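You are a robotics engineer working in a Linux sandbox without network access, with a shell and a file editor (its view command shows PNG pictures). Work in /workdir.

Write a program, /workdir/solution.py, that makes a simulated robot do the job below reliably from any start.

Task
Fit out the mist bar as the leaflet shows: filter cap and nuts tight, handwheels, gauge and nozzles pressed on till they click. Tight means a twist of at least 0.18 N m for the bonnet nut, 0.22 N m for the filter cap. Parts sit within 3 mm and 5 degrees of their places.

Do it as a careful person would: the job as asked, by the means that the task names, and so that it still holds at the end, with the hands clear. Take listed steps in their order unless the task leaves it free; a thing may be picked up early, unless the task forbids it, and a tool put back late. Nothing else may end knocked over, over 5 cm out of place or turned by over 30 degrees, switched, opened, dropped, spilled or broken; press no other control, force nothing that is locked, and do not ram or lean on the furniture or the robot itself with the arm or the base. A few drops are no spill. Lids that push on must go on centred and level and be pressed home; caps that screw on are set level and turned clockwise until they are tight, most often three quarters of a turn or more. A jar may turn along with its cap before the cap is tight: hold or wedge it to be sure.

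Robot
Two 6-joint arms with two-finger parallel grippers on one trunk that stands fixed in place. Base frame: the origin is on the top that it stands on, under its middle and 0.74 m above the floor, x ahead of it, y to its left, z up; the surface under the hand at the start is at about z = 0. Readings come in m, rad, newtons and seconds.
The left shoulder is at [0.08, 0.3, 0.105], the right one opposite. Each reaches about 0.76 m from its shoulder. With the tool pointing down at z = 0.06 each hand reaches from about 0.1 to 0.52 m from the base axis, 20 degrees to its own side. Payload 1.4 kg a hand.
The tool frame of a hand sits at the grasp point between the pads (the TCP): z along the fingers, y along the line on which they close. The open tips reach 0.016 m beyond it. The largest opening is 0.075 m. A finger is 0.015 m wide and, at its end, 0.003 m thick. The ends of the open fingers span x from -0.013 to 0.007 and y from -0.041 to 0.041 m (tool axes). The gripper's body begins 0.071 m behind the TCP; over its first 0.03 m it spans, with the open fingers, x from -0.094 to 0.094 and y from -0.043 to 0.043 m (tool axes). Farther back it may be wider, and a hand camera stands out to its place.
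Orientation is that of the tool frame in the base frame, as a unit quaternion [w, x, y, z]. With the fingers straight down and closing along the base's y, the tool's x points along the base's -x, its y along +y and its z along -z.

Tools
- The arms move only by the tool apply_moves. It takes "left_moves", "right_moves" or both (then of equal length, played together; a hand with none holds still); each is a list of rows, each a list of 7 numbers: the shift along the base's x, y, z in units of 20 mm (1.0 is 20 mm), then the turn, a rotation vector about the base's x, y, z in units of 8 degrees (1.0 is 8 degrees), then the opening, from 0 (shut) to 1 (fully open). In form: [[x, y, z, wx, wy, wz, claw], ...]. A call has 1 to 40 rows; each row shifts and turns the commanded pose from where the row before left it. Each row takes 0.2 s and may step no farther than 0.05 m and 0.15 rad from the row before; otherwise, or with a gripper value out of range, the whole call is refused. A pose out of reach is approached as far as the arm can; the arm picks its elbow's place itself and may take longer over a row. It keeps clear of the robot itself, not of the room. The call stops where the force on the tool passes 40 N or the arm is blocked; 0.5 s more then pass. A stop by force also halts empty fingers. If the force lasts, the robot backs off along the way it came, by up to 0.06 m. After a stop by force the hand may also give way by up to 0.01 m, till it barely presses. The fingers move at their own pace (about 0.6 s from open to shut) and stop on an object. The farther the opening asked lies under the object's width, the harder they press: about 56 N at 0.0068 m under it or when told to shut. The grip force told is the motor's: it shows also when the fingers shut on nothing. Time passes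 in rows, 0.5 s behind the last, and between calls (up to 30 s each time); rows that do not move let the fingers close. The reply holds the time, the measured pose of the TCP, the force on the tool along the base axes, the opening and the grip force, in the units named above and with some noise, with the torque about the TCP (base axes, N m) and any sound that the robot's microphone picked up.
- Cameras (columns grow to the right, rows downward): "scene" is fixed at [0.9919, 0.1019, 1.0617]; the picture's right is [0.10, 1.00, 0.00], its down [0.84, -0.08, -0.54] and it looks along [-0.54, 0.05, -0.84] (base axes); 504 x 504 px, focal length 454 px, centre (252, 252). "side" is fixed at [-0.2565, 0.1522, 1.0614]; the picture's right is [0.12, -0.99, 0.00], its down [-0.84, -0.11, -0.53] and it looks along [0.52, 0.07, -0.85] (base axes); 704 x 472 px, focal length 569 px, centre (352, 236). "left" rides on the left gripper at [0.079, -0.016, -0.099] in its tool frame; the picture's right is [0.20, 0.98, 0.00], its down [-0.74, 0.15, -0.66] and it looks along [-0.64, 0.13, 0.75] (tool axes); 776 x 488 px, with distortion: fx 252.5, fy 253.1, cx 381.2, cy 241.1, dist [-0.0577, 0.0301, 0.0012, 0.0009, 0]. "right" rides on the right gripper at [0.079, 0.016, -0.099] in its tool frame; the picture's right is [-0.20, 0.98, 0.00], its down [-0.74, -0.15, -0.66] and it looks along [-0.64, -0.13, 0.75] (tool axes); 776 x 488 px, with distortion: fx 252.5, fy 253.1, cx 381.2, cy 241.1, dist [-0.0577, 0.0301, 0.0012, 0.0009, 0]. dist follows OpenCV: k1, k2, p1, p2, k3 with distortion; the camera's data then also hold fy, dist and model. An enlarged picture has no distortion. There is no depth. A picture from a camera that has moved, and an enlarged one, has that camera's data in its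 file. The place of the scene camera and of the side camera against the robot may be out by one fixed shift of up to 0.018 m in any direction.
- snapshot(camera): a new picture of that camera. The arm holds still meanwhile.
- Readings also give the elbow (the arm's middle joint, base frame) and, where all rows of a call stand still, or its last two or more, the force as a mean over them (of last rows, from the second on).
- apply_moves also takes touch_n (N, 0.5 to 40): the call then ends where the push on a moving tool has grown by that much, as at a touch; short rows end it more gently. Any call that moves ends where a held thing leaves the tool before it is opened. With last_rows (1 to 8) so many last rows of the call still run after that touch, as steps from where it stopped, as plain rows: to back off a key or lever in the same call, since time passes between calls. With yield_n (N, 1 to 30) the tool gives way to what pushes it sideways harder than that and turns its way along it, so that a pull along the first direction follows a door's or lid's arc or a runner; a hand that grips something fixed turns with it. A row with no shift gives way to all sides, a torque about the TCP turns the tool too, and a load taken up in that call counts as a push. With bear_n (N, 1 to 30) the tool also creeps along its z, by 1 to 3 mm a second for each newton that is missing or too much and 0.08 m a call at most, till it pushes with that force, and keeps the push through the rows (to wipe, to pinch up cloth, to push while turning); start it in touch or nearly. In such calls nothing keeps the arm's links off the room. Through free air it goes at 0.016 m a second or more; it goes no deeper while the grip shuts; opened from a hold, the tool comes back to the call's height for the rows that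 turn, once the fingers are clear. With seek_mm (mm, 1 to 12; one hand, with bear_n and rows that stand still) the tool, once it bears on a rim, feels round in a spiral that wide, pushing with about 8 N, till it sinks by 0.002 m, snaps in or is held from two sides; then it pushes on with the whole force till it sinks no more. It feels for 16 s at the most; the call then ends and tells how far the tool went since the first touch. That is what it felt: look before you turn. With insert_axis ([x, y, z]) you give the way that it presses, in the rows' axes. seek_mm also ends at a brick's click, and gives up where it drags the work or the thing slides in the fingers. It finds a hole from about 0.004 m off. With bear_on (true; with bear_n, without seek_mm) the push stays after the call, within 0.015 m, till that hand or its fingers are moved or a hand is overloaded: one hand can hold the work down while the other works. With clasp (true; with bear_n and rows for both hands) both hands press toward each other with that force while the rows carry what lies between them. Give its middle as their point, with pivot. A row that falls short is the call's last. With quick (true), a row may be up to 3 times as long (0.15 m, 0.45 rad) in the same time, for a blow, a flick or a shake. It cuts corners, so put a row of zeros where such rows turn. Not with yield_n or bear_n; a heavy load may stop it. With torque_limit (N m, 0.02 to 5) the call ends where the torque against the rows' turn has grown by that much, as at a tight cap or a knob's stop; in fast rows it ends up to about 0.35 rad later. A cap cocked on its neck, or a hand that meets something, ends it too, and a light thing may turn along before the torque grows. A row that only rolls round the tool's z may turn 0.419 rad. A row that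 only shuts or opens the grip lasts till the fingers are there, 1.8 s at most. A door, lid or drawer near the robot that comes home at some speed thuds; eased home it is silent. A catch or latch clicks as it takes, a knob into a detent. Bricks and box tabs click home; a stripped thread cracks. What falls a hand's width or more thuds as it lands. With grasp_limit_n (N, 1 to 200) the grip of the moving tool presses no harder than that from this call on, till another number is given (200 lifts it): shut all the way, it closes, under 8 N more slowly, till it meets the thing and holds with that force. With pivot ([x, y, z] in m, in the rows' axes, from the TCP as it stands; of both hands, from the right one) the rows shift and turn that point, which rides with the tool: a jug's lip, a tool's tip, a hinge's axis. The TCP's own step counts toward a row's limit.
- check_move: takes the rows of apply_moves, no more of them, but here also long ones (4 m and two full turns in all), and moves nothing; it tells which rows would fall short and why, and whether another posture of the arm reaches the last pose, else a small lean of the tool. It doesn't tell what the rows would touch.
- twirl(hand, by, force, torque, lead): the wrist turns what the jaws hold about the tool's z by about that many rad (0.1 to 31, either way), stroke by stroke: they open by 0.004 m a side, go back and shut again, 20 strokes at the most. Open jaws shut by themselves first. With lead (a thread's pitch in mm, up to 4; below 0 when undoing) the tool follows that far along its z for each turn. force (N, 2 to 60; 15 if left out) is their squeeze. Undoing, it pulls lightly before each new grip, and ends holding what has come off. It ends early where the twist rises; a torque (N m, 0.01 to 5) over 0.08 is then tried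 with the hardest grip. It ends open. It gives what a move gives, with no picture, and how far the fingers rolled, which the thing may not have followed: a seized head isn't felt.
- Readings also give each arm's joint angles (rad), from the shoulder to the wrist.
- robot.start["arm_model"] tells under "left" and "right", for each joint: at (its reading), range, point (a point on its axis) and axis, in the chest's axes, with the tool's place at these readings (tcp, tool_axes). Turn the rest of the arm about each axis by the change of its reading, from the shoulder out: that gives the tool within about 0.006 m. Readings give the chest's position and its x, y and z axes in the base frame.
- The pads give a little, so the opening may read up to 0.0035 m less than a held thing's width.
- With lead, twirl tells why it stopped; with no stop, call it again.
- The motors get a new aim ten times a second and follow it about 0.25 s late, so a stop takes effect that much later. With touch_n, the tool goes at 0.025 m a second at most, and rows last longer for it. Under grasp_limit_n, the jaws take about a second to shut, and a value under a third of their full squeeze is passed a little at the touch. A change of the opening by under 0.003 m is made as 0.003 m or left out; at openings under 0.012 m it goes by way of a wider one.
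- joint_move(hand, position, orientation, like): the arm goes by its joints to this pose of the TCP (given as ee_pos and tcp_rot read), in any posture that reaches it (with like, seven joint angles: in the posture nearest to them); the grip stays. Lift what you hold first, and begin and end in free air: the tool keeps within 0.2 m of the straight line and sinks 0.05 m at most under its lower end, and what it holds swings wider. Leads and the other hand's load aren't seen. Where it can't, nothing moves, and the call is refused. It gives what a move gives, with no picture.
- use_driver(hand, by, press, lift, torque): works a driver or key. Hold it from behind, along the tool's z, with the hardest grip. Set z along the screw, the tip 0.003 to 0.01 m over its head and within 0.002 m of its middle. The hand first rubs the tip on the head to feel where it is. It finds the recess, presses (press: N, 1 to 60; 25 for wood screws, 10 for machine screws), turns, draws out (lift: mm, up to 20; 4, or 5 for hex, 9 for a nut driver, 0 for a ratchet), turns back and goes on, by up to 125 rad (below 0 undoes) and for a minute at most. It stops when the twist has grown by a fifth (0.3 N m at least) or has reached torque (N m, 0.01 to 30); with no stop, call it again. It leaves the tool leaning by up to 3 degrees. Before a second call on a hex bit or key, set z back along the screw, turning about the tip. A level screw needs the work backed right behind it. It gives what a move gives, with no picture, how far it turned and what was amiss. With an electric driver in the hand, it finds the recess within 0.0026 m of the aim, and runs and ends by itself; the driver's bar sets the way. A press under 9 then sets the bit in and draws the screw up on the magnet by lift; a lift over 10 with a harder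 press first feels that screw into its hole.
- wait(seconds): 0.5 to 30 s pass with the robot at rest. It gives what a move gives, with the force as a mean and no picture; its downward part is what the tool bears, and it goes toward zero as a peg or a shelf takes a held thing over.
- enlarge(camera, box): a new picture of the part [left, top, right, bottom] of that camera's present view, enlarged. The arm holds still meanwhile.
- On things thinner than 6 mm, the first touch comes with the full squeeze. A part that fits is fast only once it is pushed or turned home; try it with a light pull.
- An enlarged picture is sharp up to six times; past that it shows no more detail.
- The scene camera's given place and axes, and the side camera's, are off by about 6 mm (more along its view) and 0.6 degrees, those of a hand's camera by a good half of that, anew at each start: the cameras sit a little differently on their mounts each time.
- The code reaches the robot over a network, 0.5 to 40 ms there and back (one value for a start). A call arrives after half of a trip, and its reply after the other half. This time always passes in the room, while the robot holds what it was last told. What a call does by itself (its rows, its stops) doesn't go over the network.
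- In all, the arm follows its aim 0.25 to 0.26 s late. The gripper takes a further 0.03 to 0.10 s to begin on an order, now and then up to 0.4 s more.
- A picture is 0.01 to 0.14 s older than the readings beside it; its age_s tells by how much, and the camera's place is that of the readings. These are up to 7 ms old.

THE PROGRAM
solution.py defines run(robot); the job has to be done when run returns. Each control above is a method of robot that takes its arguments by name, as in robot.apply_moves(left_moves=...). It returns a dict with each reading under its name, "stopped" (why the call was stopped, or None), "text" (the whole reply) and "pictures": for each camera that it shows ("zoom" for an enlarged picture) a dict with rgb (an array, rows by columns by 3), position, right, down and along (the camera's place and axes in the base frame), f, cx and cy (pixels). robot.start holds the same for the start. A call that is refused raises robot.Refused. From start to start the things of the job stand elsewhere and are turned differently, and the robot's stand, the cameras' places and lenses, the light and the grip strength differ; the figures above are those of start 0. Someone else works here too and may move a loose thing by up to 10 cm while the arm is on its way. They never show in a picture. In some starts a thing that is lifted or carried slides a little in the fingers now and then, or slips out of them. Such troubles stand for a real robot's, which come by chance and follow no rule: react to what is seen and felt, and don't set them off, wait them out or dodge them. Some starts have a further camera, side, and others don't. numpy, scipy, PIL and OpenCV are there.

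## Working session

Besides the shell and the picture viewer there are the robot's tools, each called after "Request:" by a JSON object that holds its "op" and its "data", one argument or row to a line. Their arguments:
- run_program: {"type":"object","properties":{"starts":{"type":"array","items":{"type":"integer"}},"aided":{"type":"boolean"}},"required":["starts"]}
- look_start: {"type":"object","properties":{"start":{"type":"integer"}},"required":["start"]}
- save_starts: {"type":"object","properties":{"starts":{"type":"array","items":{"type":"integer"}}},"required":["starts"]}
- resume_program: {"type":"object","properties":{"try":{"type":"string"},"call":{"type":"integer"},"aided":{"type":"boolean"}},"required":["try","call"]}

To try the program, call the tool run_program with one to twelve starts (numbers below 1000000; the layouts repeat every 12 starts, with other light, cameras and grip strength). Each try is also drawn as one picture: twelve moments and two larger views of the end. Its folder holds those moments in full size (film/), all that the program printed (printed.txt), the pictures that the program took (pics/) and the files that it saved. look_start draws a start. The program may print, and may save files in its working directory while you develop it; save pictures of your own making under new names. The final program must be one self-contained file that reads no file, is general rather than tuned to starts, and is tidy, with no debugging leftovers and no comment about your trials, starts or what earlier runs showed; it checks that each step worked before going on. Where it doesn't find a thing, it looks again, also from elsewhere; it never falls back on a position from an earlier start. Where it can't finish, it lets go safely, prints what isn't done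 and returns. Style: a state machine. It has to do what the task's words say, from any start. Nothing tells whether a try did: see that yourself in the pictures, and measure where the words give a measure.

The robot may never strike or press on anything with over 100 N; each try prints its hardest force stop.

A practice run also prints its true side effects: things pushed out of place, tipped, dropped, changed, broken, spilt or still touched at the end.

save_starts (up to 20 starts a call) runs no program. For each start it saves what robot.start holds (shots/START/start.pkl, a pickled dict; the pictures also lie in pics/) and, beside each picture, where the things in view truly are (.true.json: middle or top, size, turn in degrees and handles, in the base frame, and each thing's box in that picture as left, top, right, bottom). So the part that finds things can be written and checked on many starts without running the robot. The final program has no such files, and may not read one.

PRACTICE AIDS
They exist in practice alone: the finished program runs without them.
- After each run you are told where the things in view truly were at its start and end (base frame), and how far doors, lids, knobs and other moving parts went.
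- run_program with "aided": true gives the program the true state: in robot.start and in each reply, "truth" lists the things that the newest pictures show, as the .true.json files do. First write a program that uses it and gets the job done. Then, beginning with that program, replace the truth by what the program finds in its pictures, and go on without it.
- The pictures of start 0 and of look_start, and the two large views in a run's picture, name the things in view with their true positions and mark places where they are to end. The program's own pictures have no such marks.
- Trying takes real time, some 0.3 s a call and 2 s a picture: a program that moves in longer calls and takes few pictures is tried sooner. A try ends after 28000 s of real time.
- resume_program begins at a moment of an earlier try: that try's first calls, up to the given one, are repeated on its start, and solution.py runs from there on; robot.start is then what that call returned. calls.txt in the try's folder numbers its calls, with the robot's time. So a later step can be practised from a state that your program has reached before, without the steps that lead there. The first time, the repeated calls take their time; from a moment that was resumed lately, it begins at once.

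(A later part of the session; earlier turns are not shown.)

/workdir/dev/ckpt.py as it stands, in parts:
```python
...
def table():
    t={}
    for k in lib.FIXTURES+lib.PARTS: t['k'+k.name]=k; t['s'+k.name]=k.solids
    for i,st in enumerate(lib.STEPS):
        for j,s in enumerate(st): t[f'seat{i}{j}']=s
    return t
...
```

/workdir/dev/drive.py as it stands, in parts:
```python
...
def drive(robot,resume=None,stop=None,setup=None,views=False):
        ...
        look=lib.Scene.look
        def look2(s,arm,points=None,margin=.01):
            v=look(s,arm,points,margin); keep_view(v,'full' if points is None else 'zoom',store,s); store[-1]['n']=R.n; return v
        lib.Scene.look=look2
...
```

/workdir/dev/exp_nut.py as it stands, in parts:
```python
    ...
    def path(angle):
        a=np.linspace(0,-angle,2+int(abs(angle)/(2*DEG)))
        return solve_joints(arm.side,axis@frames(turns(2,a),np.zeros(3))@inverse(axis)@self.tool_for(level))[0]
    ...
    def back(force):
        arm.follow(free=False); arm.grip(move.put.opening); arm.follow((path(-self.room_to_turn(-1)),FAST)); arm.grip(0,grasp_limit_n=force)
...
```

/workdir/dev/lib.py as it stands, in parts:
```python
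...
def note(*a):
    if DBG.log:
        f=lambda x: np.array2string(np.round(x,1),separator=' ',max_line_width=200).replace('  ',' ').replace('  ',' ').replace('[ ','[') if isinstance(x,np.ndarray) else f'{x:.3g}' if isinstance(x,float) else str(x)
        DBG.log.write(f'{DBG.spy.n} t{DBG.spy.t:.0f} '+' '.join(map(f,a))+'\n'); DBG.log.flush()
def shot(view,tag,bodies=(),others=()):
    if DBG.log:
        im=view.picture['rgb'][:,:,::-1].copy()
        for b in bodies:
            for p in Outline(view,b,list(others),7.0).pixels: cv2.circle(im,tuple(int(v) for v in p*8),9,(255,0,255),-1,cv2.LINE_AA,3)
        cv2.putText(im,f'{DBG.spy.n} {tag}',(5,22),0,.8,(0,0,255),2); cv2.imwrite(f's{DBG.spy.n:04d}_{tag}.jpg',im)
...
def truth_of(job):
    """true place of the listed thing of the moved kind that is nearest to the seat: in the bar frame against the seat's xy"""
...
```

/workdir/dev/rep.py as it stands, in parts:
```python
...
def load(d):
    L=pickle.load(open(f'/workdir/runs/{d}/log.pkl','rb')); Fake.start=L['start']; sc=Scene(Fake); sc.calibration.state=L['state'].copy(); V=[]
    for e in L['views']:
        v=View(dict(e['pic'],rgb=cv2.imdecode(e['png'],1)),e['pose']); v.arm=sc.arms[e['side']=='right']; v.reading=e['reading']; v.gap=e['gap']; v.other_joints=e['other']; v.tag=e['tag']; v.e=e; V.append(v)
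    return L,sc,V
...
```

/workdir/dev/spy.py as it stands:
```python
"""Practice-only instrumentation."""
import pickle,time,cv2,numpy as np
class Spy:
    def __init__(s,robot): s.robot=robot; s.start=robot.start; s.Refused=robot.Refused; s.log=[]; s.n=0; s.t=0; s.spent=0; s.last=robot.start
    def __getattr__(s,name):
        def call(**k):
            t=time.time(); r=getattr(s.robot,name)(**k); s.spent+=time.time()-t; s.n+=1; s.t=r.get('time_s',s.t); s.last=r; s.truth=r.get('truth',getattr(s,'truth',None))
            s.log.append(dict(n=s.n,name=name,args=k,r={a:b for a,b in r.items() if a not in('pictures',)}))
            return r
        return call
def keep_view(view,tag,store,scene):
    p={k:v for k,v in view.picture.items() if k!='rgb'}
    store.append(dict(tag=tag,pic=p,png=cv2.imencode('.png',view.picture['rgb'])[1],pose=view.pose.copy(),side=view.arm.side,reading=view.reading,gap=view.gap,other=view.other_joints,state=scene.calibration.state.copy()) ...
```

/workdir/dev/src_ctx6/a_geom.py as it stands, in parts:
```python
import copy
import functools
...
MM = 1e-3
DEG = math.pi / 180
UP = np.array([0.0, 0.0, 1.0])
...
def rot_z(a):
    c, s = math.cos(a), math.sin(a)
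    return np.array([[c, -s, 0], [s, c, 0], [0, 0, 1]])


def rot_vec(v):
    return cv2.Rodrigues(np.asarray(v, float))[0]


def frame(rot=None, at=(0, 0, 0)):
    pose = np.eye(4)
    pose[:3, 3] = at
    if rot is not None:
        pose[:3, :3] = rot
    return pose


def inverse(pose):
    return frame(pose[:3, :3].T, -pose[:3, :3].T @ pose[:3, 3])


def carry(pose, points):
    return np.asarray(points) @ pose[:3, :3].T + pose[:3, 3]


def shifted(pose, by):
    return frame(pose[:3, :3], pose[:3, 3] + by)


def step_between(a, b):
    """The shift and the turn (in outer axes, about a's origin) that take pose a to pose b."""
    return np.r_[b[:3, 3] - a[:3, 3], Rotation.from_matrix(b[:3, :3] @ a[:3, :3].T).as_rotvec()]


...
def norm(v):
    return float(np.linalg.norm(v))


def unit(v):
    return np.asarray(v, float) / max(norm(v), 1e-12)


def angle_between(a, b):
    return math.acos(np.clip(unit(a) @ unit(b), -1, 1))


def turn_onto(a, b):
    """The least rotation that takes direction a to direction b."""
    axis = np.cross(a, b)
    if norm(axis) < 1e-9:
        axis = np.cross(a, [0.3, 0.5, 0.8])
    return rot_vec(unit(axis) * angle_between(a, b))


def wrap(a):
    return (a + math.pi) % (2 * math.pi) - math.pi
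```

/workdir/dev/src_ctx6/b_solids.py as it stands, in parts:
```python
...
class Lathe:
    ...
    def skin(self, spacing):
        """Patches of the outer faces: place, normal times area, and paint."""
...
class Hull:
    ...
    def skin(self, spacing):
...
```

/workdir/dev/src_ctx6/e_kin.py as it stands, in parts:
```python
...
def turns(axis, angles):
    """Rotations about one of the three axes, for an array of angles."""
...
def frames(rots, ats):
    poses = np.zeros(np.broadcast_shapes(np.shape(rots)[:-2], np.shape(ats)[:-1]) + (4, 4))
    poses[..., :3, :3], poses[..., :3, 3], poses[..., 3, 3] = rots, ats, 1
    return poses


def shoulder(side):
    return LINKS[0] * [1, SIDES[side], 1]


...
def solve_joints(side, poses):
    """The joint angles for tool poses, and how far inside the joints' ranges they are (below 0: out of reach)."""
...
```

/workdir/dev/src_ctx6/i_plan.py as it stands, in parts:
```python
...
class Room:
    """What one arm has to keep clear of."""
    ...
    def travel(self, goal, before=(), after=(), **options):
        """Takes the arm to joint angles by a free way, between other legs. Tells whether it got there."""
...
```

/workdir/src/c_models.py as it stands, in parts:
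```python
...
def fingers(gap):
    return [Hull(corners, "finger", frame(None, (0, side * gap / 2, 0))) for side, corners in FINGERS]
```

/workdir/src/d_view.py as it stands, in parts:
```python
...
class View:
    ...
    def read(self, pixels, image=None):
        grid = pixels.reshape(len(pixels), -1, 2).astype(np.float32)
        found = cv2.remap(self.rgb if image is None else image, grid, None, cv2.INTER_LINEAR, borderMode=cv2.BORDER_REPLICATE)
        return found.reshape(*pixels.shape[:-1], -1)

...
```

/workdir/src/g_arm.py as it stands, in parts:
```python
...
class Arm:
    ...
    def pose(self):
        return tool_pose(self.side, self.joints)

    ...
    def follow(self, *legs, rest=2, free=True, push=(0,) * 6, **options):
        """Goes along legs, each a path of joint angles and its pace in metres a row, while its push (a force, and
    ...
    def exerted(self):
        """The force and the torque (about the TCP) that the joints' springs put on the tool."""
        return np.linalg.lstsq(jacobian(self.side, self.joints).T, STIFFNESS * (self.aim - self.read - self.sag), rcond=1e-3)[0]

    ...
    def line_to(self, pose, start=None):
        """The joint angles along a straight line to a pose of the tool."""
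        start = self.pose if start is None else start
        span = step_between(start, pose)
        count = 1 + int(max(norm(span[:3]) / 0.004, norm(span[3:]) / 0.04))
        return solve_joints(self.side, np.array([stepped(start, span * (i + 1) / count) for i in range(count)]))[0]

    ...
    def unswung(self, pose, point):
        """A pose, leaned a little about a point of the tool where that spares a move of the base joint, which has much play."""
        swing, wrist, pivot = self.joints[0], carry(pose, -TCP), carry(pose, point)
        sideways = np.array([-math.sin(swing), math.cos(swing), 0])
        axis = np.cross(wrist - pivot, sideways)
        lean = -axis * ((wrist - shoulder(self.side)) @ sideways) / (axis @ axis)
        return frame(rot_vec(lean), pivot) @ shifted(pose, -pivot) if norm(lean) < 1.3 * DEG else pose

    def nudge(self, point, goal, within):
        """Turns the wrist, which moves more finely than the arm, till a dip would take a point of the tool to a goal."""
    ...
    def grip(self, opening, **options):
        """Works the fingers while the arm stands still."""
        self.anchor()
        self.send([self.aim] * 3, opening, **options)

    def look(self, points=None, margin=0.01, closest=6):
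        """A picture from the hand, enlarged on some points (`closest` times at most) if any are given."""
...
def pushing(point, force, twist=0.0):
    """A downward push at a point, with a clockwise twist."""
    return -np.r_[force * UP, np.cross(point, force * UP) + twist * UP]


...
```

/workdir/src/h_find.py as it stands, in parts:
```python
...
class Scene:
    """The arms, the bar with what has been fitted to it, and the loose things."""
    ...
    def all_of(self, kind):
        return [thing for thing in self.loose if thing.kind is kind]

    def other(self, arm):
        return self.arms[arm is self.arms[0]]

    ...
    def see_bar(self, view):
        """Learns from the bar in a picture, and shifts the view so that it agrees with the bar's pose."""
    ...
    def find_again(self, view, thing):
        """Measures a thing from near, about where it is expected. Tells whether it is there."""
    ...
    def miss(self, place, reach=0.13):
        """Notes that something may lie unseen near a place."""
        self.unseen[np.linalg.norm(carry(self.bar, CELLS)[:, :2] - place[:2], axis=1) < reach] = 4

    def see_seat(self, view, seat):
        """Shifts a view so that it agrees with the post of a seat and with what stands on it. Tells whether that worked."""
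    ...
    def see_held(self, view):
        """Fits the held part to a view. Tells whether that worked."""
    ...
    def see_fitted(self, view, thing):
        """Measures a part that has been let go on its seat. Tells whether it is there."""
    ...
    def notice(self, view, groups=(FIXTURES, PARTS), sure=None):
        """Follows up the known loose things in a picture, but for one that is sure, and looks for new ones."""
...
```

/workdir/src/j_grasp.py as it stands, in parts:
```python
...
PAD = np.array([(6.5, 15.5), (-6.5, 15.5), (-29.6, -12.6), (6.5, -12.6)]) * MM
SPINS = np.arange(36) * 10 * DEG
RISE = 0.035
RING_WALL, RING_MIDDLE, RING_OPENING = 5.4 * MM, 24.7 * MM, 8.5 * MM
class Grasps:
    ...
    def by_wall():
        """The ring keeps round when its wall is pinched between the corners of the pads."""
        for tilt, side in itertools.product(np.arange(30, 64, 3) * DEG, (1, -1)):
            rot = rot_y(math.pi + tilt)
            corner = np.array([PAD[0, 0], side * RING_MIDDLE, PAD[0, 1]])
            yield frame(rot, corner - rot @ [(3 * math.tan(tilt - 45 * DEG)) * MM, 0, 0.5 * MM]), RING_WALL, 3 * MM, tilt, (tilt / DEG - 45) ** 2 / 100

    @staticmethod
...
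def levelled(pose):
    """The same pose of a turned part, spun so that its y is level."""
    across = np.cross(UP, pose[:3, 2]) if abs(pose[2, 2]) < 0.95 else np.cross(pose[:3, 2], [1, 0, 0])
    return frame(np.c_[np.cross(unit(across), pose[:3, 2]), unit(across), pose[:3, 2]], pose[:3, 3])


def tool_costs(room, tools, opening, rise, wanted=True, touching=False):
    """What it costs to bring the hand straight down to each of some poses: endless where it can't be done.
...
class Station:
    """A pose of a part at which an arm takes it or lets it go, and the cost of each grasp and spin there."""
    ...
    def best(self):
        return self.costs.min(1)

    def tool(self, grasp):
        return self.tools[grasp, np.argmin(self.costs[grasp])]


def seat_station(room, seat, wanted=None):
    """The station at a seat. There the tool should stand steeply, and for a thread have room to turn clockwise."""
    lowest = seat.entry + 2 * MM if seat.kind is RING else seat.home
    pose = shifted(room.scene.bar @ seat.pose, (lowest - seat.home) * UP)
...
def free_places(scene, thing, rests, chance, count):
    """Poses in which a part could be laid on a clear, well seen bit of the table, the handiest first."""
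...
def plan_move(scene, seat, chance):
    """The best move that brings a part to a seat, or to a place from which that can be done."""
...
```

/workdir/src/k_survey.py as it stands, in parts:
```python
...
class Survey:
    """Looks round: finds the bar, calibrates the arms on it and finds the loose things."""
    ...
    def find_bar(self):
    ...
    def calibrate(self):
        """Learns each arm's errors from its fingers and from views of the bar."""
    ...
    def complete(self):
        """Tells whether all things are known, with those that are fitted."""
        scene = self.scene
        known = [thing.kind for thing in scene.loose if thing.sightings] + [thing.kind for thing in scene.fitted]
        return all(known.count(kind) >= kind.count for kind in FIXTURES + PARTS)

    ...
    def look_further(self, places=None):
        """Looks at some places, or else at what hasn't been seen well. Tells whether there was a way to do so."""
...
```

```bash
cd /workdir; python - <<'E'
def sub(path,old,new,count=1):
    s=open(path).read(); assert old in s,(path,old[:60]); open(path,'w').write(s.replace(old,new,count))
p='/workdir/src/j_grasp.py'
sub(p,'''            corner = np.array([PAD[0, 0], side * RING_MIDDLE, PAD[0, 1]])
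            yield frame(rot, corner - rot @ [(3 * math.tan(tilt - 45 * DEG)) * MM, 0, 0.5 * MM]), RING_WALL, 3 * MM, tilt, (tilt / DEG - 45) ** 2 / 100
''','''            centre = CORNER + [0, side * RING_MIDDLE, 0] - rot @ [0.012 * (tilt - 45 * DEG), 0, 0.5 * MM]
            yield frame(rot, centre), RING_WALL, 3 * MM, tilt, (tilt / DEG - 45) ** 2 / 100
''')
sub(p,"SPINS = ","CORNER = np.array([6.5, 0, 15.5]) * MM\nSPINS = ")
E
cat > src/l_job.py <<'E'


# ---------------------------------------------------------------- the job

SQUEEZE = {SCREEN: 25, RING: 25}
FIRMEST = {"lay": 12, "screw": 4, "press": 32}
TWIST, PITCH = 0.3, 2 * MM


class Job:
    """The state machine. Each state does one thing, checks it, and returns the state to go on with."""

    def __init__(self, robot):
        self.robot, self.scene = robot, Scene(robot)
        self.survey, self.chance = Survey(self.scene), np.random.default_rng(2)
        self.todo, self.undone, self.tries = [list(step) for step in STEPS], [], collections.Counter()
        self.move = self.seat = self.tool = None
        self.slip, self.turned, self.felt = np.eye(4), 0.0, False

    def run(self):
        state = self.look_round
        while state:
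            try:
                state = state()
            except self.robot.Refused:
                state = self.choose if self.may("refusal", 4) else self.finish if state != self.finish else None

    def may(self, what, most):
        """Counts a try at something for the present seat, and tells whether it is still within bounds."""
        self.tries[self.seat, what] += 1
        return self.tries[self.seat, what] <= most

    # ------------------------------------------------------------ what to do next

    def look_round(self):
        if not (self.survey.find_bar() and self.survey.calibrate()):
            return self.look_round if self.may("survey", 1) else self.finish
        for count in range(12):
            if count >= 4 and self.survey.complete():
                break
            self.survey.look_further()
        note('known', count, [(k.name, len(self.scene.all_of(k))) for k in FIXTURES + PARTS if len(self.scene.all_of(k)) != k.count])  #D
        self.scene.floor = 0
        return self.choose

    def choose(self):
        scene = self.scene
        if any(arm.held for arm in scene.arms):
            return self.set_aside
        self.todo = [step for step in self.todo if step]
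        if not self.todo:
            return self.finish
        self.seat = max(self.todo[0], key=lambda seat: min(norm((scene.bar @ seat.pose)[:3, 3] - shoulder(side)) for side in SIDES))
        self.move = plan_move(scene, self.seat, self.chance)
        if self.move is None:
            note('no move for', self.seat.kind.name, [t.middle * 1e3 for t in scene.all_of(self.seat.kind)])  #D
            return self.search
        m = self.move  #D
        note('MOVE', m.thing.kind.name, m.thing.middle * 1e3, m.arm.side, 'tilt', m.pick.grasps.tilt[m.grasp] / DEG, 'h', m.pick.grasps.height[m.grasp] * 1e3, 'skew', m.pick.skew / DEG, 'cost', m.cost, 'seat' if m.seat else 'table', (m.seat or m.put).pose[:3, 3] * 1e3)  #D
        return self.approach if self.may("move", 12) else self.give_up

    def search(self):
        """Looks for a part that is missing, or more closely at those for which there is no grasp."""
        scene, kind = self.scene, self.seat.kind
        if not self.may("search", 16):
            return self.give_up
        count, known = self.tries[self.seat, "search"], scene.all_of(kind)
        if count > 3:
            scene.astray.add(kind)
        if count % 6 == 0:
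            scene.unseen = np.maximum(scene.unseen, 0.6)
        self.survey.look_further(np.array([known[count // 2 % len(known)].middle]) if known and count % 2 else None)
        return self.choose

    def give_up(self):
        """Leaves out the present seat, and what would have to go on top of it."""
        left = [seat for step in self.todo for seat in step if norm(seat.pose[:2, 3] - self.seat.pose[:2, 3]) < MM]
        note('GIVE UP', [seat.kind.name for seat in left])  #D
        self.undone += left
        self.todo = [[seat for seat in step if seat not in left] for step in self.todo]
        return self.choose

    def finish(self):
        for arm in self.scene.arms:
            if arm.held:
                arm.grip(OPEN)
                arm.held = None
            self.park(arm)
        left = self.undone + [seat for step in self.todo for seat in step]
        print("Not done: " + ", ".join(seat.kind.name for seat in left) if left else "All parts are fitted.")

    def park(self, arm):
        return np.abs(arm.joints - PARKED).max() < 0.15 or Room(self.scene, arm).travel(PARKED)

    def hover(self, arm, tool):
        """Takes the tool to a pose by a free way."""
        joints, inside = solve_joints(arm.side, tool)
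        return inside > 0 and Room(self.scene, arm).travel(joints, rest=3)

    # ------------------------------------------------------------ picking up

    def approach(self):
        move = self.move
        self.tool = move.pick.tool(move.grasp)
        self.park(self.scene.other(move.arm))
        move.arm.opening = move.pick.opening
        if self.hover(move.arm, shifted(self.tool, RISE * UP)):
            return self.aim
        move.thing.failures.append((move.arm, self.tool))
        return self.choose

    def aim(self):
        """Measures the part and its neighbours from above it, and checks that the grasp is still a good one."""
        scene, move = self.scene, self.move
        arm, thing, planned = move.arm, move.thing, move.pick.tool(move.grasp)
        for count in range(3):
            view = scene.look(arm, thing.middle, 0.075)
            found = scene.find_again(view, thing)
            shot(view, 'pick', [thing])  #D
            if not found:
                thing.failures.append((arm, planned))
                return self.look_back
            if count == 0:
                scene.notice(view, sure=thing)
            wanted = levelled(thing.pose) @ inverse(move.pick.pose) @ planned
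            note('seen', (wanted - planned)[:3, 3] * 1e3, 'blur', thing.blur * 1e3, 'arm off', step_between(shifted(wanted, RISE * UP), arm.pose) * 1e3)  #D
            if norm(step_between(planned, wanted) * [1, 1, 1, 0.1, 0.1, 0.1]) > 0.012 or not move.pick.allows(scene, thing, wanted):
                return self.choose
            self.tool = arm.unswung(wanted, (0, 0, 0.009))
            if self.tool is not wanted:
                break
            arm.go(shifted(wanted, RISE * UP), rest=3)
        return self.reach_ring if thing.kind is RING else self.reach

    def look_back(self):
        """Looks round for a part that isn't where it was."""
        scene, arm, thing = self.scene, self.move.arm, self.move.thing
        note('NOT THERE')  #D
        thing.blur, thing.sightings = 0.01, 0
        scene.notice(scene.look(arm))
        if thing in scene.loose and len(thing.failures) > 2:
            scene.loose.remove(thing)
        scene.miss(thing.middle)
        self.survey.look_further(np.array([thing.middle]))
        return self.choose

    def reach(self):
        """Brings the open fingers down round the part."""
        arm, above = self.move.arm, shifted(self.tool, 0.8 * RISE * UP)
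        arm.follow((arm.line_to(above), 0.012), (arm.line_to(self.tool, above), 0.008))
        note('down', step_between(self.tool, arm.pose) * 1e3)  #D
        if arm.pose[2, 3] - self.tool[2, 3] > 1.5 * MM:
            arm.dip(np.zeros(3), arm.pose[2, 3] - self.tool[2, 3])
            note('down', step_between(self.tool, arm.pose) * 1e3)  #D
        return self.grasp if arm.pose[2, 3] - self.tool[2, 3] < 3.5 * MM else self.missed

    def reach_ring(self):
        """Brings one fingertip down inside the ring and one outside it, till they stand on what it lies on."""
        scene, move = self.scene, self.move
        arm, ring = move.arm, move.thing
        arm.go(shifted(self.tool, 9.5 * MM * UP), 0.01, rest=3)
        before = ring.middle
        scene.find_again(scene.look(arm, ring.middle, 0.045), ring)
        self.tool = shifted(self.tool, (ring.middle - before) * [1, 1, 0])
        out = unit((carry(self.tool, CORNER) - ring.middle) * [1, 1, 0])
        ground = carry(self.tool, CORNER) + 0.8 * MM * out
        arm.nudge(CORNER, ground + 4.5 * MM * UP, 0.4 * MM)
        arm.dip(CORNER, carry(arm.pose, CORNER)[2] - ground[2] + 2.5 * MM)
        for _ in range(4):
            note('ring tip', (carry(arm.pose, CORNER) - ground) @ np.c_[out, np.cross(UP, out), UP] * 1e3)  #D
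            if carry(arm.pose, CORNER)[2] < ground[2] + 1.5 * MM:
                return self.grasp
            arm.go(shifted(arm.pose, (out - UP) * MM), 0.004, free=False, push=pushing(carry(arm.pose, CORNER), 2.5))
        return self.missed

    def grasp(self):
        """Shuts the fingers, lifts the part and checks that it has come along."""
        scene, move = self.scene, self.move
        arm, thing, grasps, tool = move.arm, move.thing, move.pick.grasps, move.arm.pose
        arm.grip(0, grasp_limit_n=SQUEEZE.get(thing.kind, 50))
        width = grasps.width[move.grasp]
        note('gap', arm.gap * 1e3, 'width', width * 1e3, 'force', arm.reply[arm.side + '_grasp_force'], step_between(tool, arm.pose) * 1e3)  #D
        if abs(arm.gap + 1.2 * MM - width) > min(4 * MM, 0.4 * width):
            return self.missed
        seen, planned, pinch = inverse(tool) @ levelled(thing.pose), grasps.in_tool[move.grasp], grasps.height[move.grasp] * UP
        axis = planned[:3, 2] if move.pick.skew else unit(seen[:3, 2] * [1, 0, 1])
        place = carry(seen, pinch) * [1, 0, 1] + carry(planned, pinch) * [0, 1, 0]
        thing.in_tool = frame(turn_onto(planned[:3, 2], axis) @ planned[:3, :3], place) @ frame(None, -pinch)
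        thing.planned, thing.width, arm.held = planned, arm.gap, thing
        scene.loose.remove(thing)
        arm.go(shifted(arm.pose, RISE * UP), 0.012, free=False)
        self.slip = np.eye(4)
        return self.bring if self.sight() or self.holds() else self.lost

    def holds(self):
        arm = self.move.arm
        return arm.gap > min(0.6 * arm.held.width, 6 * MM)

    def missed(self):
        move = self.move
        note('MISSED')  #D
        move.thing.failures.append((move.arm, self.tool))
        move.arm.grip(move.pick.opening)
        move.arm.go(shifted(move.arm.pose, RISE * UP), 0.012, free=False)
        found = self.scene.find_again(self.scene.look(move.arm, move.thing.middle, 0.075), move.thing)
        if not found:
            self.scene.astray.add(move.thing.kind)
        return self.choose if found else self.look_back

    def lost(self):
        """Looks for a part that has left the fingers."""
        scene, arm, thing = self.scene, self.move.arm, self.move.thing
        note('LOST', arm.gap * 1e3)  #D
        places = np.array([thing.middle, arm.pose[:3, 3]]) * [1, 1, 0]
        arm.held = None
        arm.follow(free=False, rest=0)
        scene.astray.add(thing.kind)
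        for place in np.linspace(*places, 4):
            scene.miss(place, 0.16)
        self.survey.look_further(places[1:])
        self.survey.look_further()
        return self.choose

    # ------------------------------------------------------------ carrying

    def goal(self):
        """The pose in which the held part is to end, as the arm's own readings have it."""
        move = self.move
        return self.slip @ self.scene.bar @ move.seat.pose if move.seat else move.put.pose

    def foot(self):
        """Where the held part's foot is against its goal, and how its axis leans."""
        part = inverse(self.goal()) @ self.move.arm.pose @ self.move.thing.in_tool
        return np.r_[part[:3, 3], part[:2, 2]]

    def tool_for(self, height, like=None):
        """The pose of the tool, near another, that holds the part in line over its goal with its foot so much higher."""
        goal, in_tool = shifted(self.goal(), height * UP), self.move.thing.in_tool
        part = (self.move.arm.pose if like is None else like) @ in_tool
        return frame(turn_onto(part[:3, 2], goal[:3, 2]) @ part[:3, :3], goal[:3, 3]) @ inverse(in_tool)

    def sight(self, seat=None):
        """Measures the held part, and the post of a seat, in one picture. Tells whether the part is there."""
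        scene, move = self.scene, self.move
        points = carry(move.arm.pose @ move.thing.in_tool, move.thing.kind.skin.points)
        if seat:
            points = np.r_[points, [carry(self.goal(), (min(seat.entry - 0.035, 0.03) - seat.home) * UP)]]
        view = scene.look(move.arm, points, 0.014, slip=self.slip)
        seen = self.holds() and scene.see_held(view)
        if seat and scene.see_seat(view, seat):
            self.slip = view.slip
        note('sight', self.foot() * 1e3 if seat else '', truth_of(self))  #D
        return seen

    def slid(self):
        """Tells whether the part sits so differently in the fingers that the way to put it has to be chosen anew."""
        thing = self.move.thing
        return norm(carry(thing.in_tool, thing.kind.middle) - carry(thing.planned, thing.kind.middle)) > 4 * MM or (
            angle_between(thing.in_tool[:3, 2], thing.planned[:3, 2]) > 6 * DEG)

    def bring(self):
        """Carries the part to above its goal."""
        scene, move = self.scene, self.move
        arm, seat, thing = move.arm, move.seat, move.thing
        if not self.may("carry", 24):
            return self.set_aside
        if self.slid():
            room = Room(scene, arm)
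            move.put = seat_station(room, seat) if seat else Station(room, thing.kind, move.put.pose, 0.01)
            move.grasp, thing.planned = 0, thing.in_tool
            note('slid: cost', move.put.best[0])  #D
            if np.isinf(move.put.best[0]):
                return self.set_aside
        self.slip = np.eye(4)
        lift = (move.put.pose - self.goal())[2, 3] + move.put.rise - 3 * MM
        there = self.hover(arm, self.tool_for(lift, move.put.tool(move.grasp)))
        if not self.holds():
            return self.lost
        if not there:
            thing.failures.append((arm, self.tool))
            return self.set_aside
        if not seat:
            return self.put_down
        view = scene.look(arm)
        fit = scene.see_bar(view)
        self.slip = view.slip
        note('bar', fit and round(fit.match, 2), fit and round(fit.points), 'slip', (self.goal() - scene.bar @ seat.pose)[:3, 3] * 1e3)  #D
        return self.align

    def set_aside(self):
        """Chooses a place on the table for a held part that can't go to its goal."""
        scene, move = self.scene, self.move
        arm, thing = move.arm, move.thing
        note('SET ASIDE')  #D
        if not self.may("set aside", 6):
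            return self.finish
        as_held = frame((arm.pose @ thing.in_tool)[:3, :3])
        as_held[2, 3] = MM - carry(as_held, thing.kind.skin.points)[:, 2].min()
        thing.pose = arm.pose @ thing.in_tool
        for rests in (thing.kind.rests, [as_held]):
            places = free_places(scene, thing, rests, self.chance, 30)
            stations = [Station(Room(scene, arm), thing.kind, pose, 0.01) for pose, _ in places]
            move.put = min(stations, key=lambda station: station.best[0], default=move.put)
            if stations and np.isfinite(move.put.best[0]):
                move.seat, move.grasp, thing.planned = None, 0, thing.in_tool
                self.tries[self.seat, "carry"] = 0
                return self.bring
        return self.finish

    def put_down(self):
        """Sets the part on the table."""
        scene, move = self.scene, self.move
        arm, thing = move.arm, move.thing
        self.sight()
        if not self.holds():
            return self.lost
        if self.slid():
            return self.bring
        arm.go(self.tool_for(-0.5 * MM), 0.006, free=False)
        if (arm.pose @ thing.in_tool - self.goal())[2, 3] > MM:
            arm.dip(thing.in_tool[:3, 3], (arm.pose @ thing.in_tool - self.goal())[2, 3])
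        thing.pose = shifted(levelled(move.put.pose), (arm.pose @ thing.in_tool - self.goal())[:3, 3] * [1, 1, 0])
        thing.failures, thing.blur = [], 3 * MM
        scene.loose.append(thing)
        self.let_go()
        if scene.find_again(scene.look(arm, thing.middle, 0.075), thing):
            return self.choose
        scene.astray.add(thing.kind)
        return self.look_back

    def let_go(self):
        arm = self.move.arm
        arm.follow(free=False, rest=0)
        arm.grip(self.move.put.opening)
        arm.held = None
        arm.go(shifted(arm.pose, self.move.put.rise * UP), 0.012, free=False)

    # ------------------------------------------------------------ fitting

    def align(self):
        """Brings the part's foot over the mouth of its seat."""
        move = self.move
        arm, seat, mouth = move.arm, move.seat, move.seat.entry - move.seat.home
        for _ in range(6):
            seen = self.sight(seat)
            if not self.holds():
                return self.lost
            if self.slid() or not seen and not self.may("blind", 3):
                arm.go(shifted(arm.pose, max(seat.over - seat.home + 0.012 - self.foot()[2], 0) * UP), 0.01)
                return self.bring if seen else self.set_aside
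            foot = self.foot()
            off, lean, height = norm(foot[:2]), norm(foot[3:]), foot[2] - mouth
            if seen and off < 3.5 * MM and lean < 2 * DEG and 2 * MM < height < 9 * MM:
                break
            level = mouth + 5 * MM if off < 3.5 * MM or seat.over == seat.entry else max(foot[2], mouth + 5 * MM)
            arm.go(arm.unswung(self.tool_for(level), move.thing.in_tool[:3, 3]), 0.008, rest=3)
        return self.lay_ring if seat.kind is RING else self.enter

    def enter(self):
        """Aims the foot finely and lowers it into the mouth."""
        move = self.move
        arm, seat, foot = move.arm, move.seat, move.thing.in_tool[:3, 3]
        mouth, misses = seat.entry - seat.home, self.tries[self.seat, "enter"]
        aside = 1.5 * MM * (misses > 1) * rot_z(2.4 * misses)[0]
        arm.nudge(foot, carry(self.goal(), (mouth - MM) * UP + aside), 0.5 * MM)
        note('nudged', self.foot() * 1e3)  #D
        for _ in range(2):
            arm.dip(foot, self.foot()[2] - mouth + 5.5 * MM)
            note('dipped', self.foot() * 1e3, 'depth', (mouth - self.foot()[2]) * 1e3)  #D
            if self.foot()[2] < mouth - 2.3 * MM:
                return self.push_home
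        self.sight(seat)  #D
        arm.dip(foot, self.foot()[2] - mouth - 6 * MM)
        if self.may("enter", 12) and misses % 4 < 3:
            return self.align
        arm.go(self.tool_for(move.put.rise), 0.01)
        return self.set_aside

    def lay_ring(self):
        """Hooks the ring's far side over the neck, draws it into the middle and lets it slide down."""
        move = self.move
        arm, seat, ring = move.arm, move.seat, move.thing
        mouth, centre = seat.entry - seat.home, ring.in_tool[:3, 3]
        far = unit((carry(arm.pose, centre) - carry(arm.pose, CORNER)) * [1, 1, 0])
        level = self.tool_for(mouth + 7 * MM)
        pivot = carry(level, CORNER)
        arm.go(frame(rot_vec(np.cross(UP, far) * 4 * DEG), pivot + far * MM) @ shifted(level, -pivot), 0.008, rest=3)
        arm.nudge(centre, carry(self.goal(), mouth * UP) + far * MM, 0.4 * MM)
        note('ring over', self.foot() * 1e3, 'far', far @ self.goal()[:3, :3], truth_of(self))  #D
        arm.dip(CORNER, carry(arm.pose, CORNER)[2] - self.goal()[2, 3] - mouth)
        note('ring down', self.foot() * 1e3, 'tip', (carry(arm.pose, CORNER)[2] - self.goal()[2, 3] - mouth) * 1e3)  #D
        self.sight(seat)  #D
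        arm.nudge(centre, carry(self.goal(), self.foot()[2] * UP), 0.4 * MM)
        self.sight(seat)  #D
        self.let_go()
        ring.pose, self.felt = self.scene.bar @ seat.pose, False
        return self.inspect

    def push_home(self):
        """Takes the part down its seat, and pushes harder while it sticks."""
        arm, seat, force = self.move.arm, self.move.seat, 0
        self.slip = shifted(self.slip, self.goal()[:3, :2] @ self.foot()[:2])
        arm.heard = ""
        for _ in range(30):
            height = self.foot()[2]
            step = 3 * MM if force else np.clip(height - 2 * MM, 4 * MM, 0.012)
            arm.go(self.tool_for(height - step), 0.005, free=False, push=pushing(self.goal()[:3, 3], force))
            note('F', force, self.foot() * 1e3, arm.exerted()[:3], arm.heard)  #D
            force += 4 * (height - self.foot()[2] < 0.4 * step)
            if "snap" in arm.heard or self.foot()[2] < -0.01 or force > FIRMEST[seat.fixing]:
                break
        if seat.fixing == "screw":
            self.turned, self.level = 0.0, self.foot()[2]
            return self.screw
        self.felt = "snap" in arm.heard or seat.fixing == "lay" and self.foot()[2] < 2 * MM
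        return self.release

    def turning(self, angle):
        """The joint angles that turn the tool clockwise about the seat's axis, at the height that the thread gives."""
        axis, level = frame(None, self.goal()[:3, 3]), max(self.level - PITCH * self.turned / (2 * math.pi), 0)
        angles = np.linspace(0, -angle, 2 + int(abs(angle) / (2 * DEG)))
        return solve_joints(self.move.arm.side, axis @ frames(turns(2, angles), np.zeros(3)) @ inverse(axis) @ self.tool_for(level))[0]

    def room_to_turn(self, sign):
        arm, axis = self.move.arm, frame(None, self.goal()[:3, 3])
        tools = axis @ frames(turns(2, -sign * SPINS[1:19]), np.zeros(3)) @ inverse(axis) @ self.tool_for(max(self.foot()[2], 0))
        return SPINS[np.cumprod(tool_costs(Room(self.scene, arm), tools, self.move.put.opening, 0) < 9).sum()]

    def twist(self, angle, pace):
        """Turns the gripped part. Returns how far it went if the twist then reached its limit, or else None."""
        arm, before = self.move.arm, self.move.arm.pose
        played = arm.follow((self.turning(angle), pace), free=False, push=pushing(self.goal()[:3, 3], 3), torque_limit=TWIST)
        went = -step_between(before, arm.pose)[5] if angle < 3 else angle - wrap(angle + step_between(before, arm.pose)[5])
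        self.turned += went
        note('twist', angle / DEG, 'went', went / DEG, 'sum', self.turned / DEG, self.foot() * 1e3, 'read', arm.wrench[5], arm.reply['stopped'], arm.heard, truth_of(self))  #D
        return None if played else went

    def wind_back(self):
        """Takes a new grip on the part, further back."""
        arm = self.move.arm
        arm.follow(free=False, rest=0)
        arm.grip(self.move.put.opening)
        arm.follow((self.turning(-self.room_to_turn(-1)), FAST))
        arm.grip(0, grasp_limit_n=50)

    def screw(self):
        """One stroke, clockwise."""
        if self.room_to_turn(1) < 25 * DEG:
            self.wind_back()
        if not self.holds() or self.turned > 12 * math.pi or not self.may("stroke", 90):
            self.felt = False
            return self.release
        return self.screw if self.twist(self.room_to_turn(1), 0.03) is None else self.tighten

    def tighten(self):
        """Checks with a slow stroke that the part is tight."""
        if self.room_to_turn(1) < 25 * DEG:
            self.wind_back()
        went = self.twist(20 * DEG, 0.01)
        self.felt = went is not None and went < 12 * DEG
        return self.release if self.felt else self.screw

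    def release(self):
        move = self.move
        move.thing.pose = shifted(self.scene.bar @ move.seat.pose, max(self.foot()[2], 0) * UP * (not self.felt))
        self.let_go()
        return self.inspect

    def inspect(self):
        """Looks whether the part sits at its home."""
        scene, move = self.scene, self.move
        seat, thing = move.seat, move.thing
        view = scene.look(move.arm, carry(self.goal(), [(0, 0, thing.kind.height), (0, 0, 0.02 - seat.home)]), 0.03, slip=self.slip)
        scene.loose.append(thing)
        if scene.see_seat(view, seat):
            self.slip = view.slip
        scene.loose.remove(thing)
        seen = scene.see_fitted(view, thing)
        part = inverse(scene.bar @ seat.pose) @ thing.pose
        note('FITTED', thing.kind.name, 'felt', self.felt, 'seen', seen, part[:3, 3] * 1e3, part[:2, 2] / DEG, truth_of(self))  #D
        thing.pose = seat.pose
        scene.fitted.append(thing)
        self.todo[0].remove(seat)
        return self.choose


def run(robot):
    Job(robot).run()
E
sed -i 's/^import copy$/import collections\nimport copy/' src/a_geom.py
python - <<'E'
def sub(path,old,new,count=1):
    s=open(path).read(); assert old in s,(path,old[:60]); open(path,'w').write(s.replace(old,new,count))
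p='/workdir/src/j_grasp.py'
sub(p,'''        return self.tools[grasp, np.argmin(self.costs[grasp])]
''','''        return self.tools[grasp, np.argmin(self.costs[grasp])]

    def allows(self, scene, thing, tool):
        """Tells whether the hand still has room to come down to a pose by a thing."""
        return np.isfinite(tool_costs(Room(scene, self.arm, [thing]), tool[None], self.opening, self.rise, touching=thing.kind is RING)[0])
''')
p='/workdir/dev/drive.py'
sub(p,'''        def look2(s,arm,points=None,margin=.01):
            v=look(s,arm,points,margin);''','''        def look2(s,arm,points=None,*a,**k):
            v=look(s,arm,points,*a,**k);''')
p='/workdir/dev/spy.py'
sub(p,"side=view.arm.side,","side=view.arm.side,zoom=view.zoom,")
p='/workdir/dev/rep.py'
sub(p,"v.tag=e['tag'];","v.tag=e['tag']; v.zoom=e.get('zoom',1);")
E
cat > solution.py <<'E'
import sys; sys.path.insert(0,'/workdir/dev')
from drive import *
def run(robot): drive(robot, views=True)
E
cd dev; python -c "import drive"; python -m pyflakes --version 2>/dev/null
```

```text
(no output)
```

Request:
{"op": "run_program", "data": {
  "starts": [6,1],
  "aided": true
}}

```text
start 6: the program ran to its end; ended at 2364 s after 1001 calls; force stops 0; side effects: mb jet2 is still touched; picture: runs/034_start6/film.png
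truly, at the start (base frame, m): valve cartridge middle [0.599, -0.626, 0.029], turned -43.0 degrees; valve cartridge middle [0.284, -0.382, 0.029], turned -150.0 degrees; valve cartridge middle [0.33, -0.638, 0.029], turned 156.0 degrees; valve cartridge middle [0.484, -0.582, 0.029], turned -95.0 degrees; filter screen middle [0.513, -0.147, 0.031], turned -178.0 degrees; sealing ring middle [0.459, 0.061, 0.031], turned -103.0 degrees; bonnet nut middle [0.256, -0.275, 0.008], turned 88.0 degrees; red handwheel middle [0.143, -0.08, 0.008], turned -80.0 degrees; blue mist nozzle middle [0.139, -0.43, 0.009], turned -106.0 degrees; bonnet nut middle [0.204, -0.087, 0.008], turned -101.0 degrees; red handwheel middle [0.261, -0.189, 0.008], turned 118.0 degrees; orange mist nozzle middle [0.577, -0.509, 0.009], turned 42.0 degrees; bonnet nut middle [0.257, -0.462, 0.008], turned 171.0 degrees; red handwheel middle [0.184, -0.204, 0.008], turned -121.0 degrees; orange mist nozzle middle [0.463, -0.364, 0.009], turned -81.0 degrees; bonnet nut middle [0.214, -0.549, 0.008], turned -21.0 degrees
truly, at the end (base frame, m): valve cartridge middle [0.35, -0.33, 0.069], turned 3.0 degrees; valve cartridge middle [0.35, -0.19, 0.069], turned -32.0 degrees; valve cartridge middle [0.35, -0.4, 0.069], turned 141.0 degrees; valve cartridge middle [0.35, -0.26, 0.07], turned 75.0 degrees; filter screen middle [0.351, -0.056, 0.071], turned 180.0 degrees; sealing ring middle [0.35, -0.054, 0.069], turned -172.0 degrees; bonnet nut middle [0.35, -0.4, 0.065], turned -118.0 degrees; red handwheel middle [0.35, -0.19, 0.096], turned 60.0 degrees; blue mist nozzle middle [0.416, -0.191, 0.075], turned -80.0 degrees; bonnet nut middle [0.35, -0.26, 0.066], turned 80.0 degrees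; red handwheel middle [0.35, -0.33, 0.096], turned 39.0 degrees; orange mist nozzle middle [0.415, -0.259, 0.097], turned -179.0 degrees; bonnet nut middle [0.35, -0.33, 0.065], turned -61.0 degrees; red handwheel middle [0.35, -0.26, 0.096], turned -82.0 degrees; orange mist nozzle middle [0.463, -0.364, 0.009], turned -81.0 degrees; bonnet nut middle [0.35, -0.19, 0.065], turned 162.0 degrees
e.py", line 21, in drive
    name=state.__name__; ckpt.save((job,name,R.n),f'c{R.n:04d}_{name}.pkl'); note('>',name)
                         ~~~~~~~~~^^^^^^^^^^^^^^^^^^^^^^^^^^^^^^^^^^^^^^^^^
  File "/workdir/dev/ckpt.py", line 18, in save
    P(open(path,'wb')).dump(obj)
    ~~~~~~~~~~~~~~~~~~~~~~~^^^^^
  File "/workdir/dev/ckpt.py", line 17, in persistent_id
    if isinstance(o,lib.Grasps): return 'g'+[k.name for k in lib.PARTS if lib.grasps_of(k) is o][0]
                                            ~~~~~~~~~~~~~~~~~~~~~~~~~~~~~~~~~~~~~~~~~~~~~~~~~~~~^^^
IndexError: list index out of range

start 1: the program ran to its end; ended at 694 s after 365 calls; force stops 0; side effects: mb core3 is still touched; picture: runs/034_start1/film.png
truly, at the start (base frame, m): valve cartridge middle [0.2, -0.006, 0.029], turned -45.0 degrees; valve cartridge middle [0.048, 0.174, 0.029], turned 9.0 degrees; valve cartridge middle [0.561, -0.036, 0.029], turned 59.0 degrees; valve cartridge middle [0.462, 0.116, 0.029], turned 135.0 degrees; filter screen middle [0.453, 0.348, 0.031], turned -111.0 degrees; sealing ring middle [0.364, 0.656, 0.031], turned -108.0 degrees; bonnet nut middle [0.107, 0.502, 0.008], turned -53.0 degrees; red handwheel middle [0.152, 0.436, 0.008], turned -156.0 degrees; blue mist nozzle middle [0.432, 0.266, 0.009], turned 8.0 degrees; bonnet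 nut middle [0.154, 0.345, 0.008], turned 50.0 degrees; red handwheel middle [0.433, 0.192, 0.008], turned 68.0 degrees; orange mist nozzle middle [0.349, -0.174, 0.009], turned -1.0 degrees; bonnet nut middle [0.19, 0.06, 0.008], turned -3.0 degrees; red handwheel middle [0.143, 0.269, 0.008], turned 159.0 degrees; orange mist nozzle middle [0.485, -0.005, 0.009], turned -147.0 degrees; bonnet nut middle [0.219, 0.204, 0.008], turned -130.0 degrees
truly, at the end (base frame, m): valve cartridge middle [0.3, 0.149, 0.07], turned 75.0 degrees; valve cartridge middle [0.048, 0.174, 0.029], turned 9.0 degrees; valve cartridge middle [0.297, 0.361, 0.102], turned 107.0 degrees; valve cartridge middle [0.299, 0.22, 0.07], turned 125.0 degrees; filter screen middle [0.3, 0.495, 0.071], turned 179.0 degrees; sealing ring middle [0.37, 0.658, 0.031], turned -114.0 degrees; bonnet nut middle [0.107, 0.502, 0.008], turned -53.0 degrees; red handwheel middle [0.152, 0.436, 0.008], turned -156.0 degrees; blue mist nozzle middle [0.432, 0.266, 0.009], turned 8.0 degrees; bonnet nut middle [0.154, 0.345, 0.008], turned 50.0 degrees; red handwheel middle [0.433, 0.192, 0.008], turned 68.0 degrees; orange mist nozzle middle [0.349, -0.174, 0.009], turned -1.0 degrees; bonnet nut middle [0.19, 0.06, 0.008], turned -3.0 degrees; red handwheel middle [0.143, 0.269, 0.008], turned 159.0 degrees; orange mist nozzle middle [0.485, -0.005, 0.009], turned -147.0 degrees; bonnet nut middle [0.219, 0.204, 0.008], turned -130.0 degrees
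e.py", line 21, in drive
    name=state.__name__; ckpt.save((job,name,R.n),f'c{R.n:04d}_{name}.pkl'); note('>',name)
                         ~~~~~~~~~^^^^^^^^^^^^^^^^^^^^^^^^^^^^^^^^^^^^^^^^^
  File "/workdir/dev/ckpt.py", line 18, in save
    P(open(path,'wb')).dump(obj)
    ~~~~~~~~~~~~~~~~~~~~~~~^^^^^
  File "/workdir/dev/ckpt.py", line 17, in persistent_id
    if isinstance(o,lib.Grasps): return 'g'+[k.name for k in lib.PARTS if lib.grasps_of(k) is o][0]
                                            ~~~~~~~~~~~~~~~~~~~~~~~~~~~~~~~~~~~~~~~~~~~~~~~~~~~~^^^
IndexError: list index out of range
```

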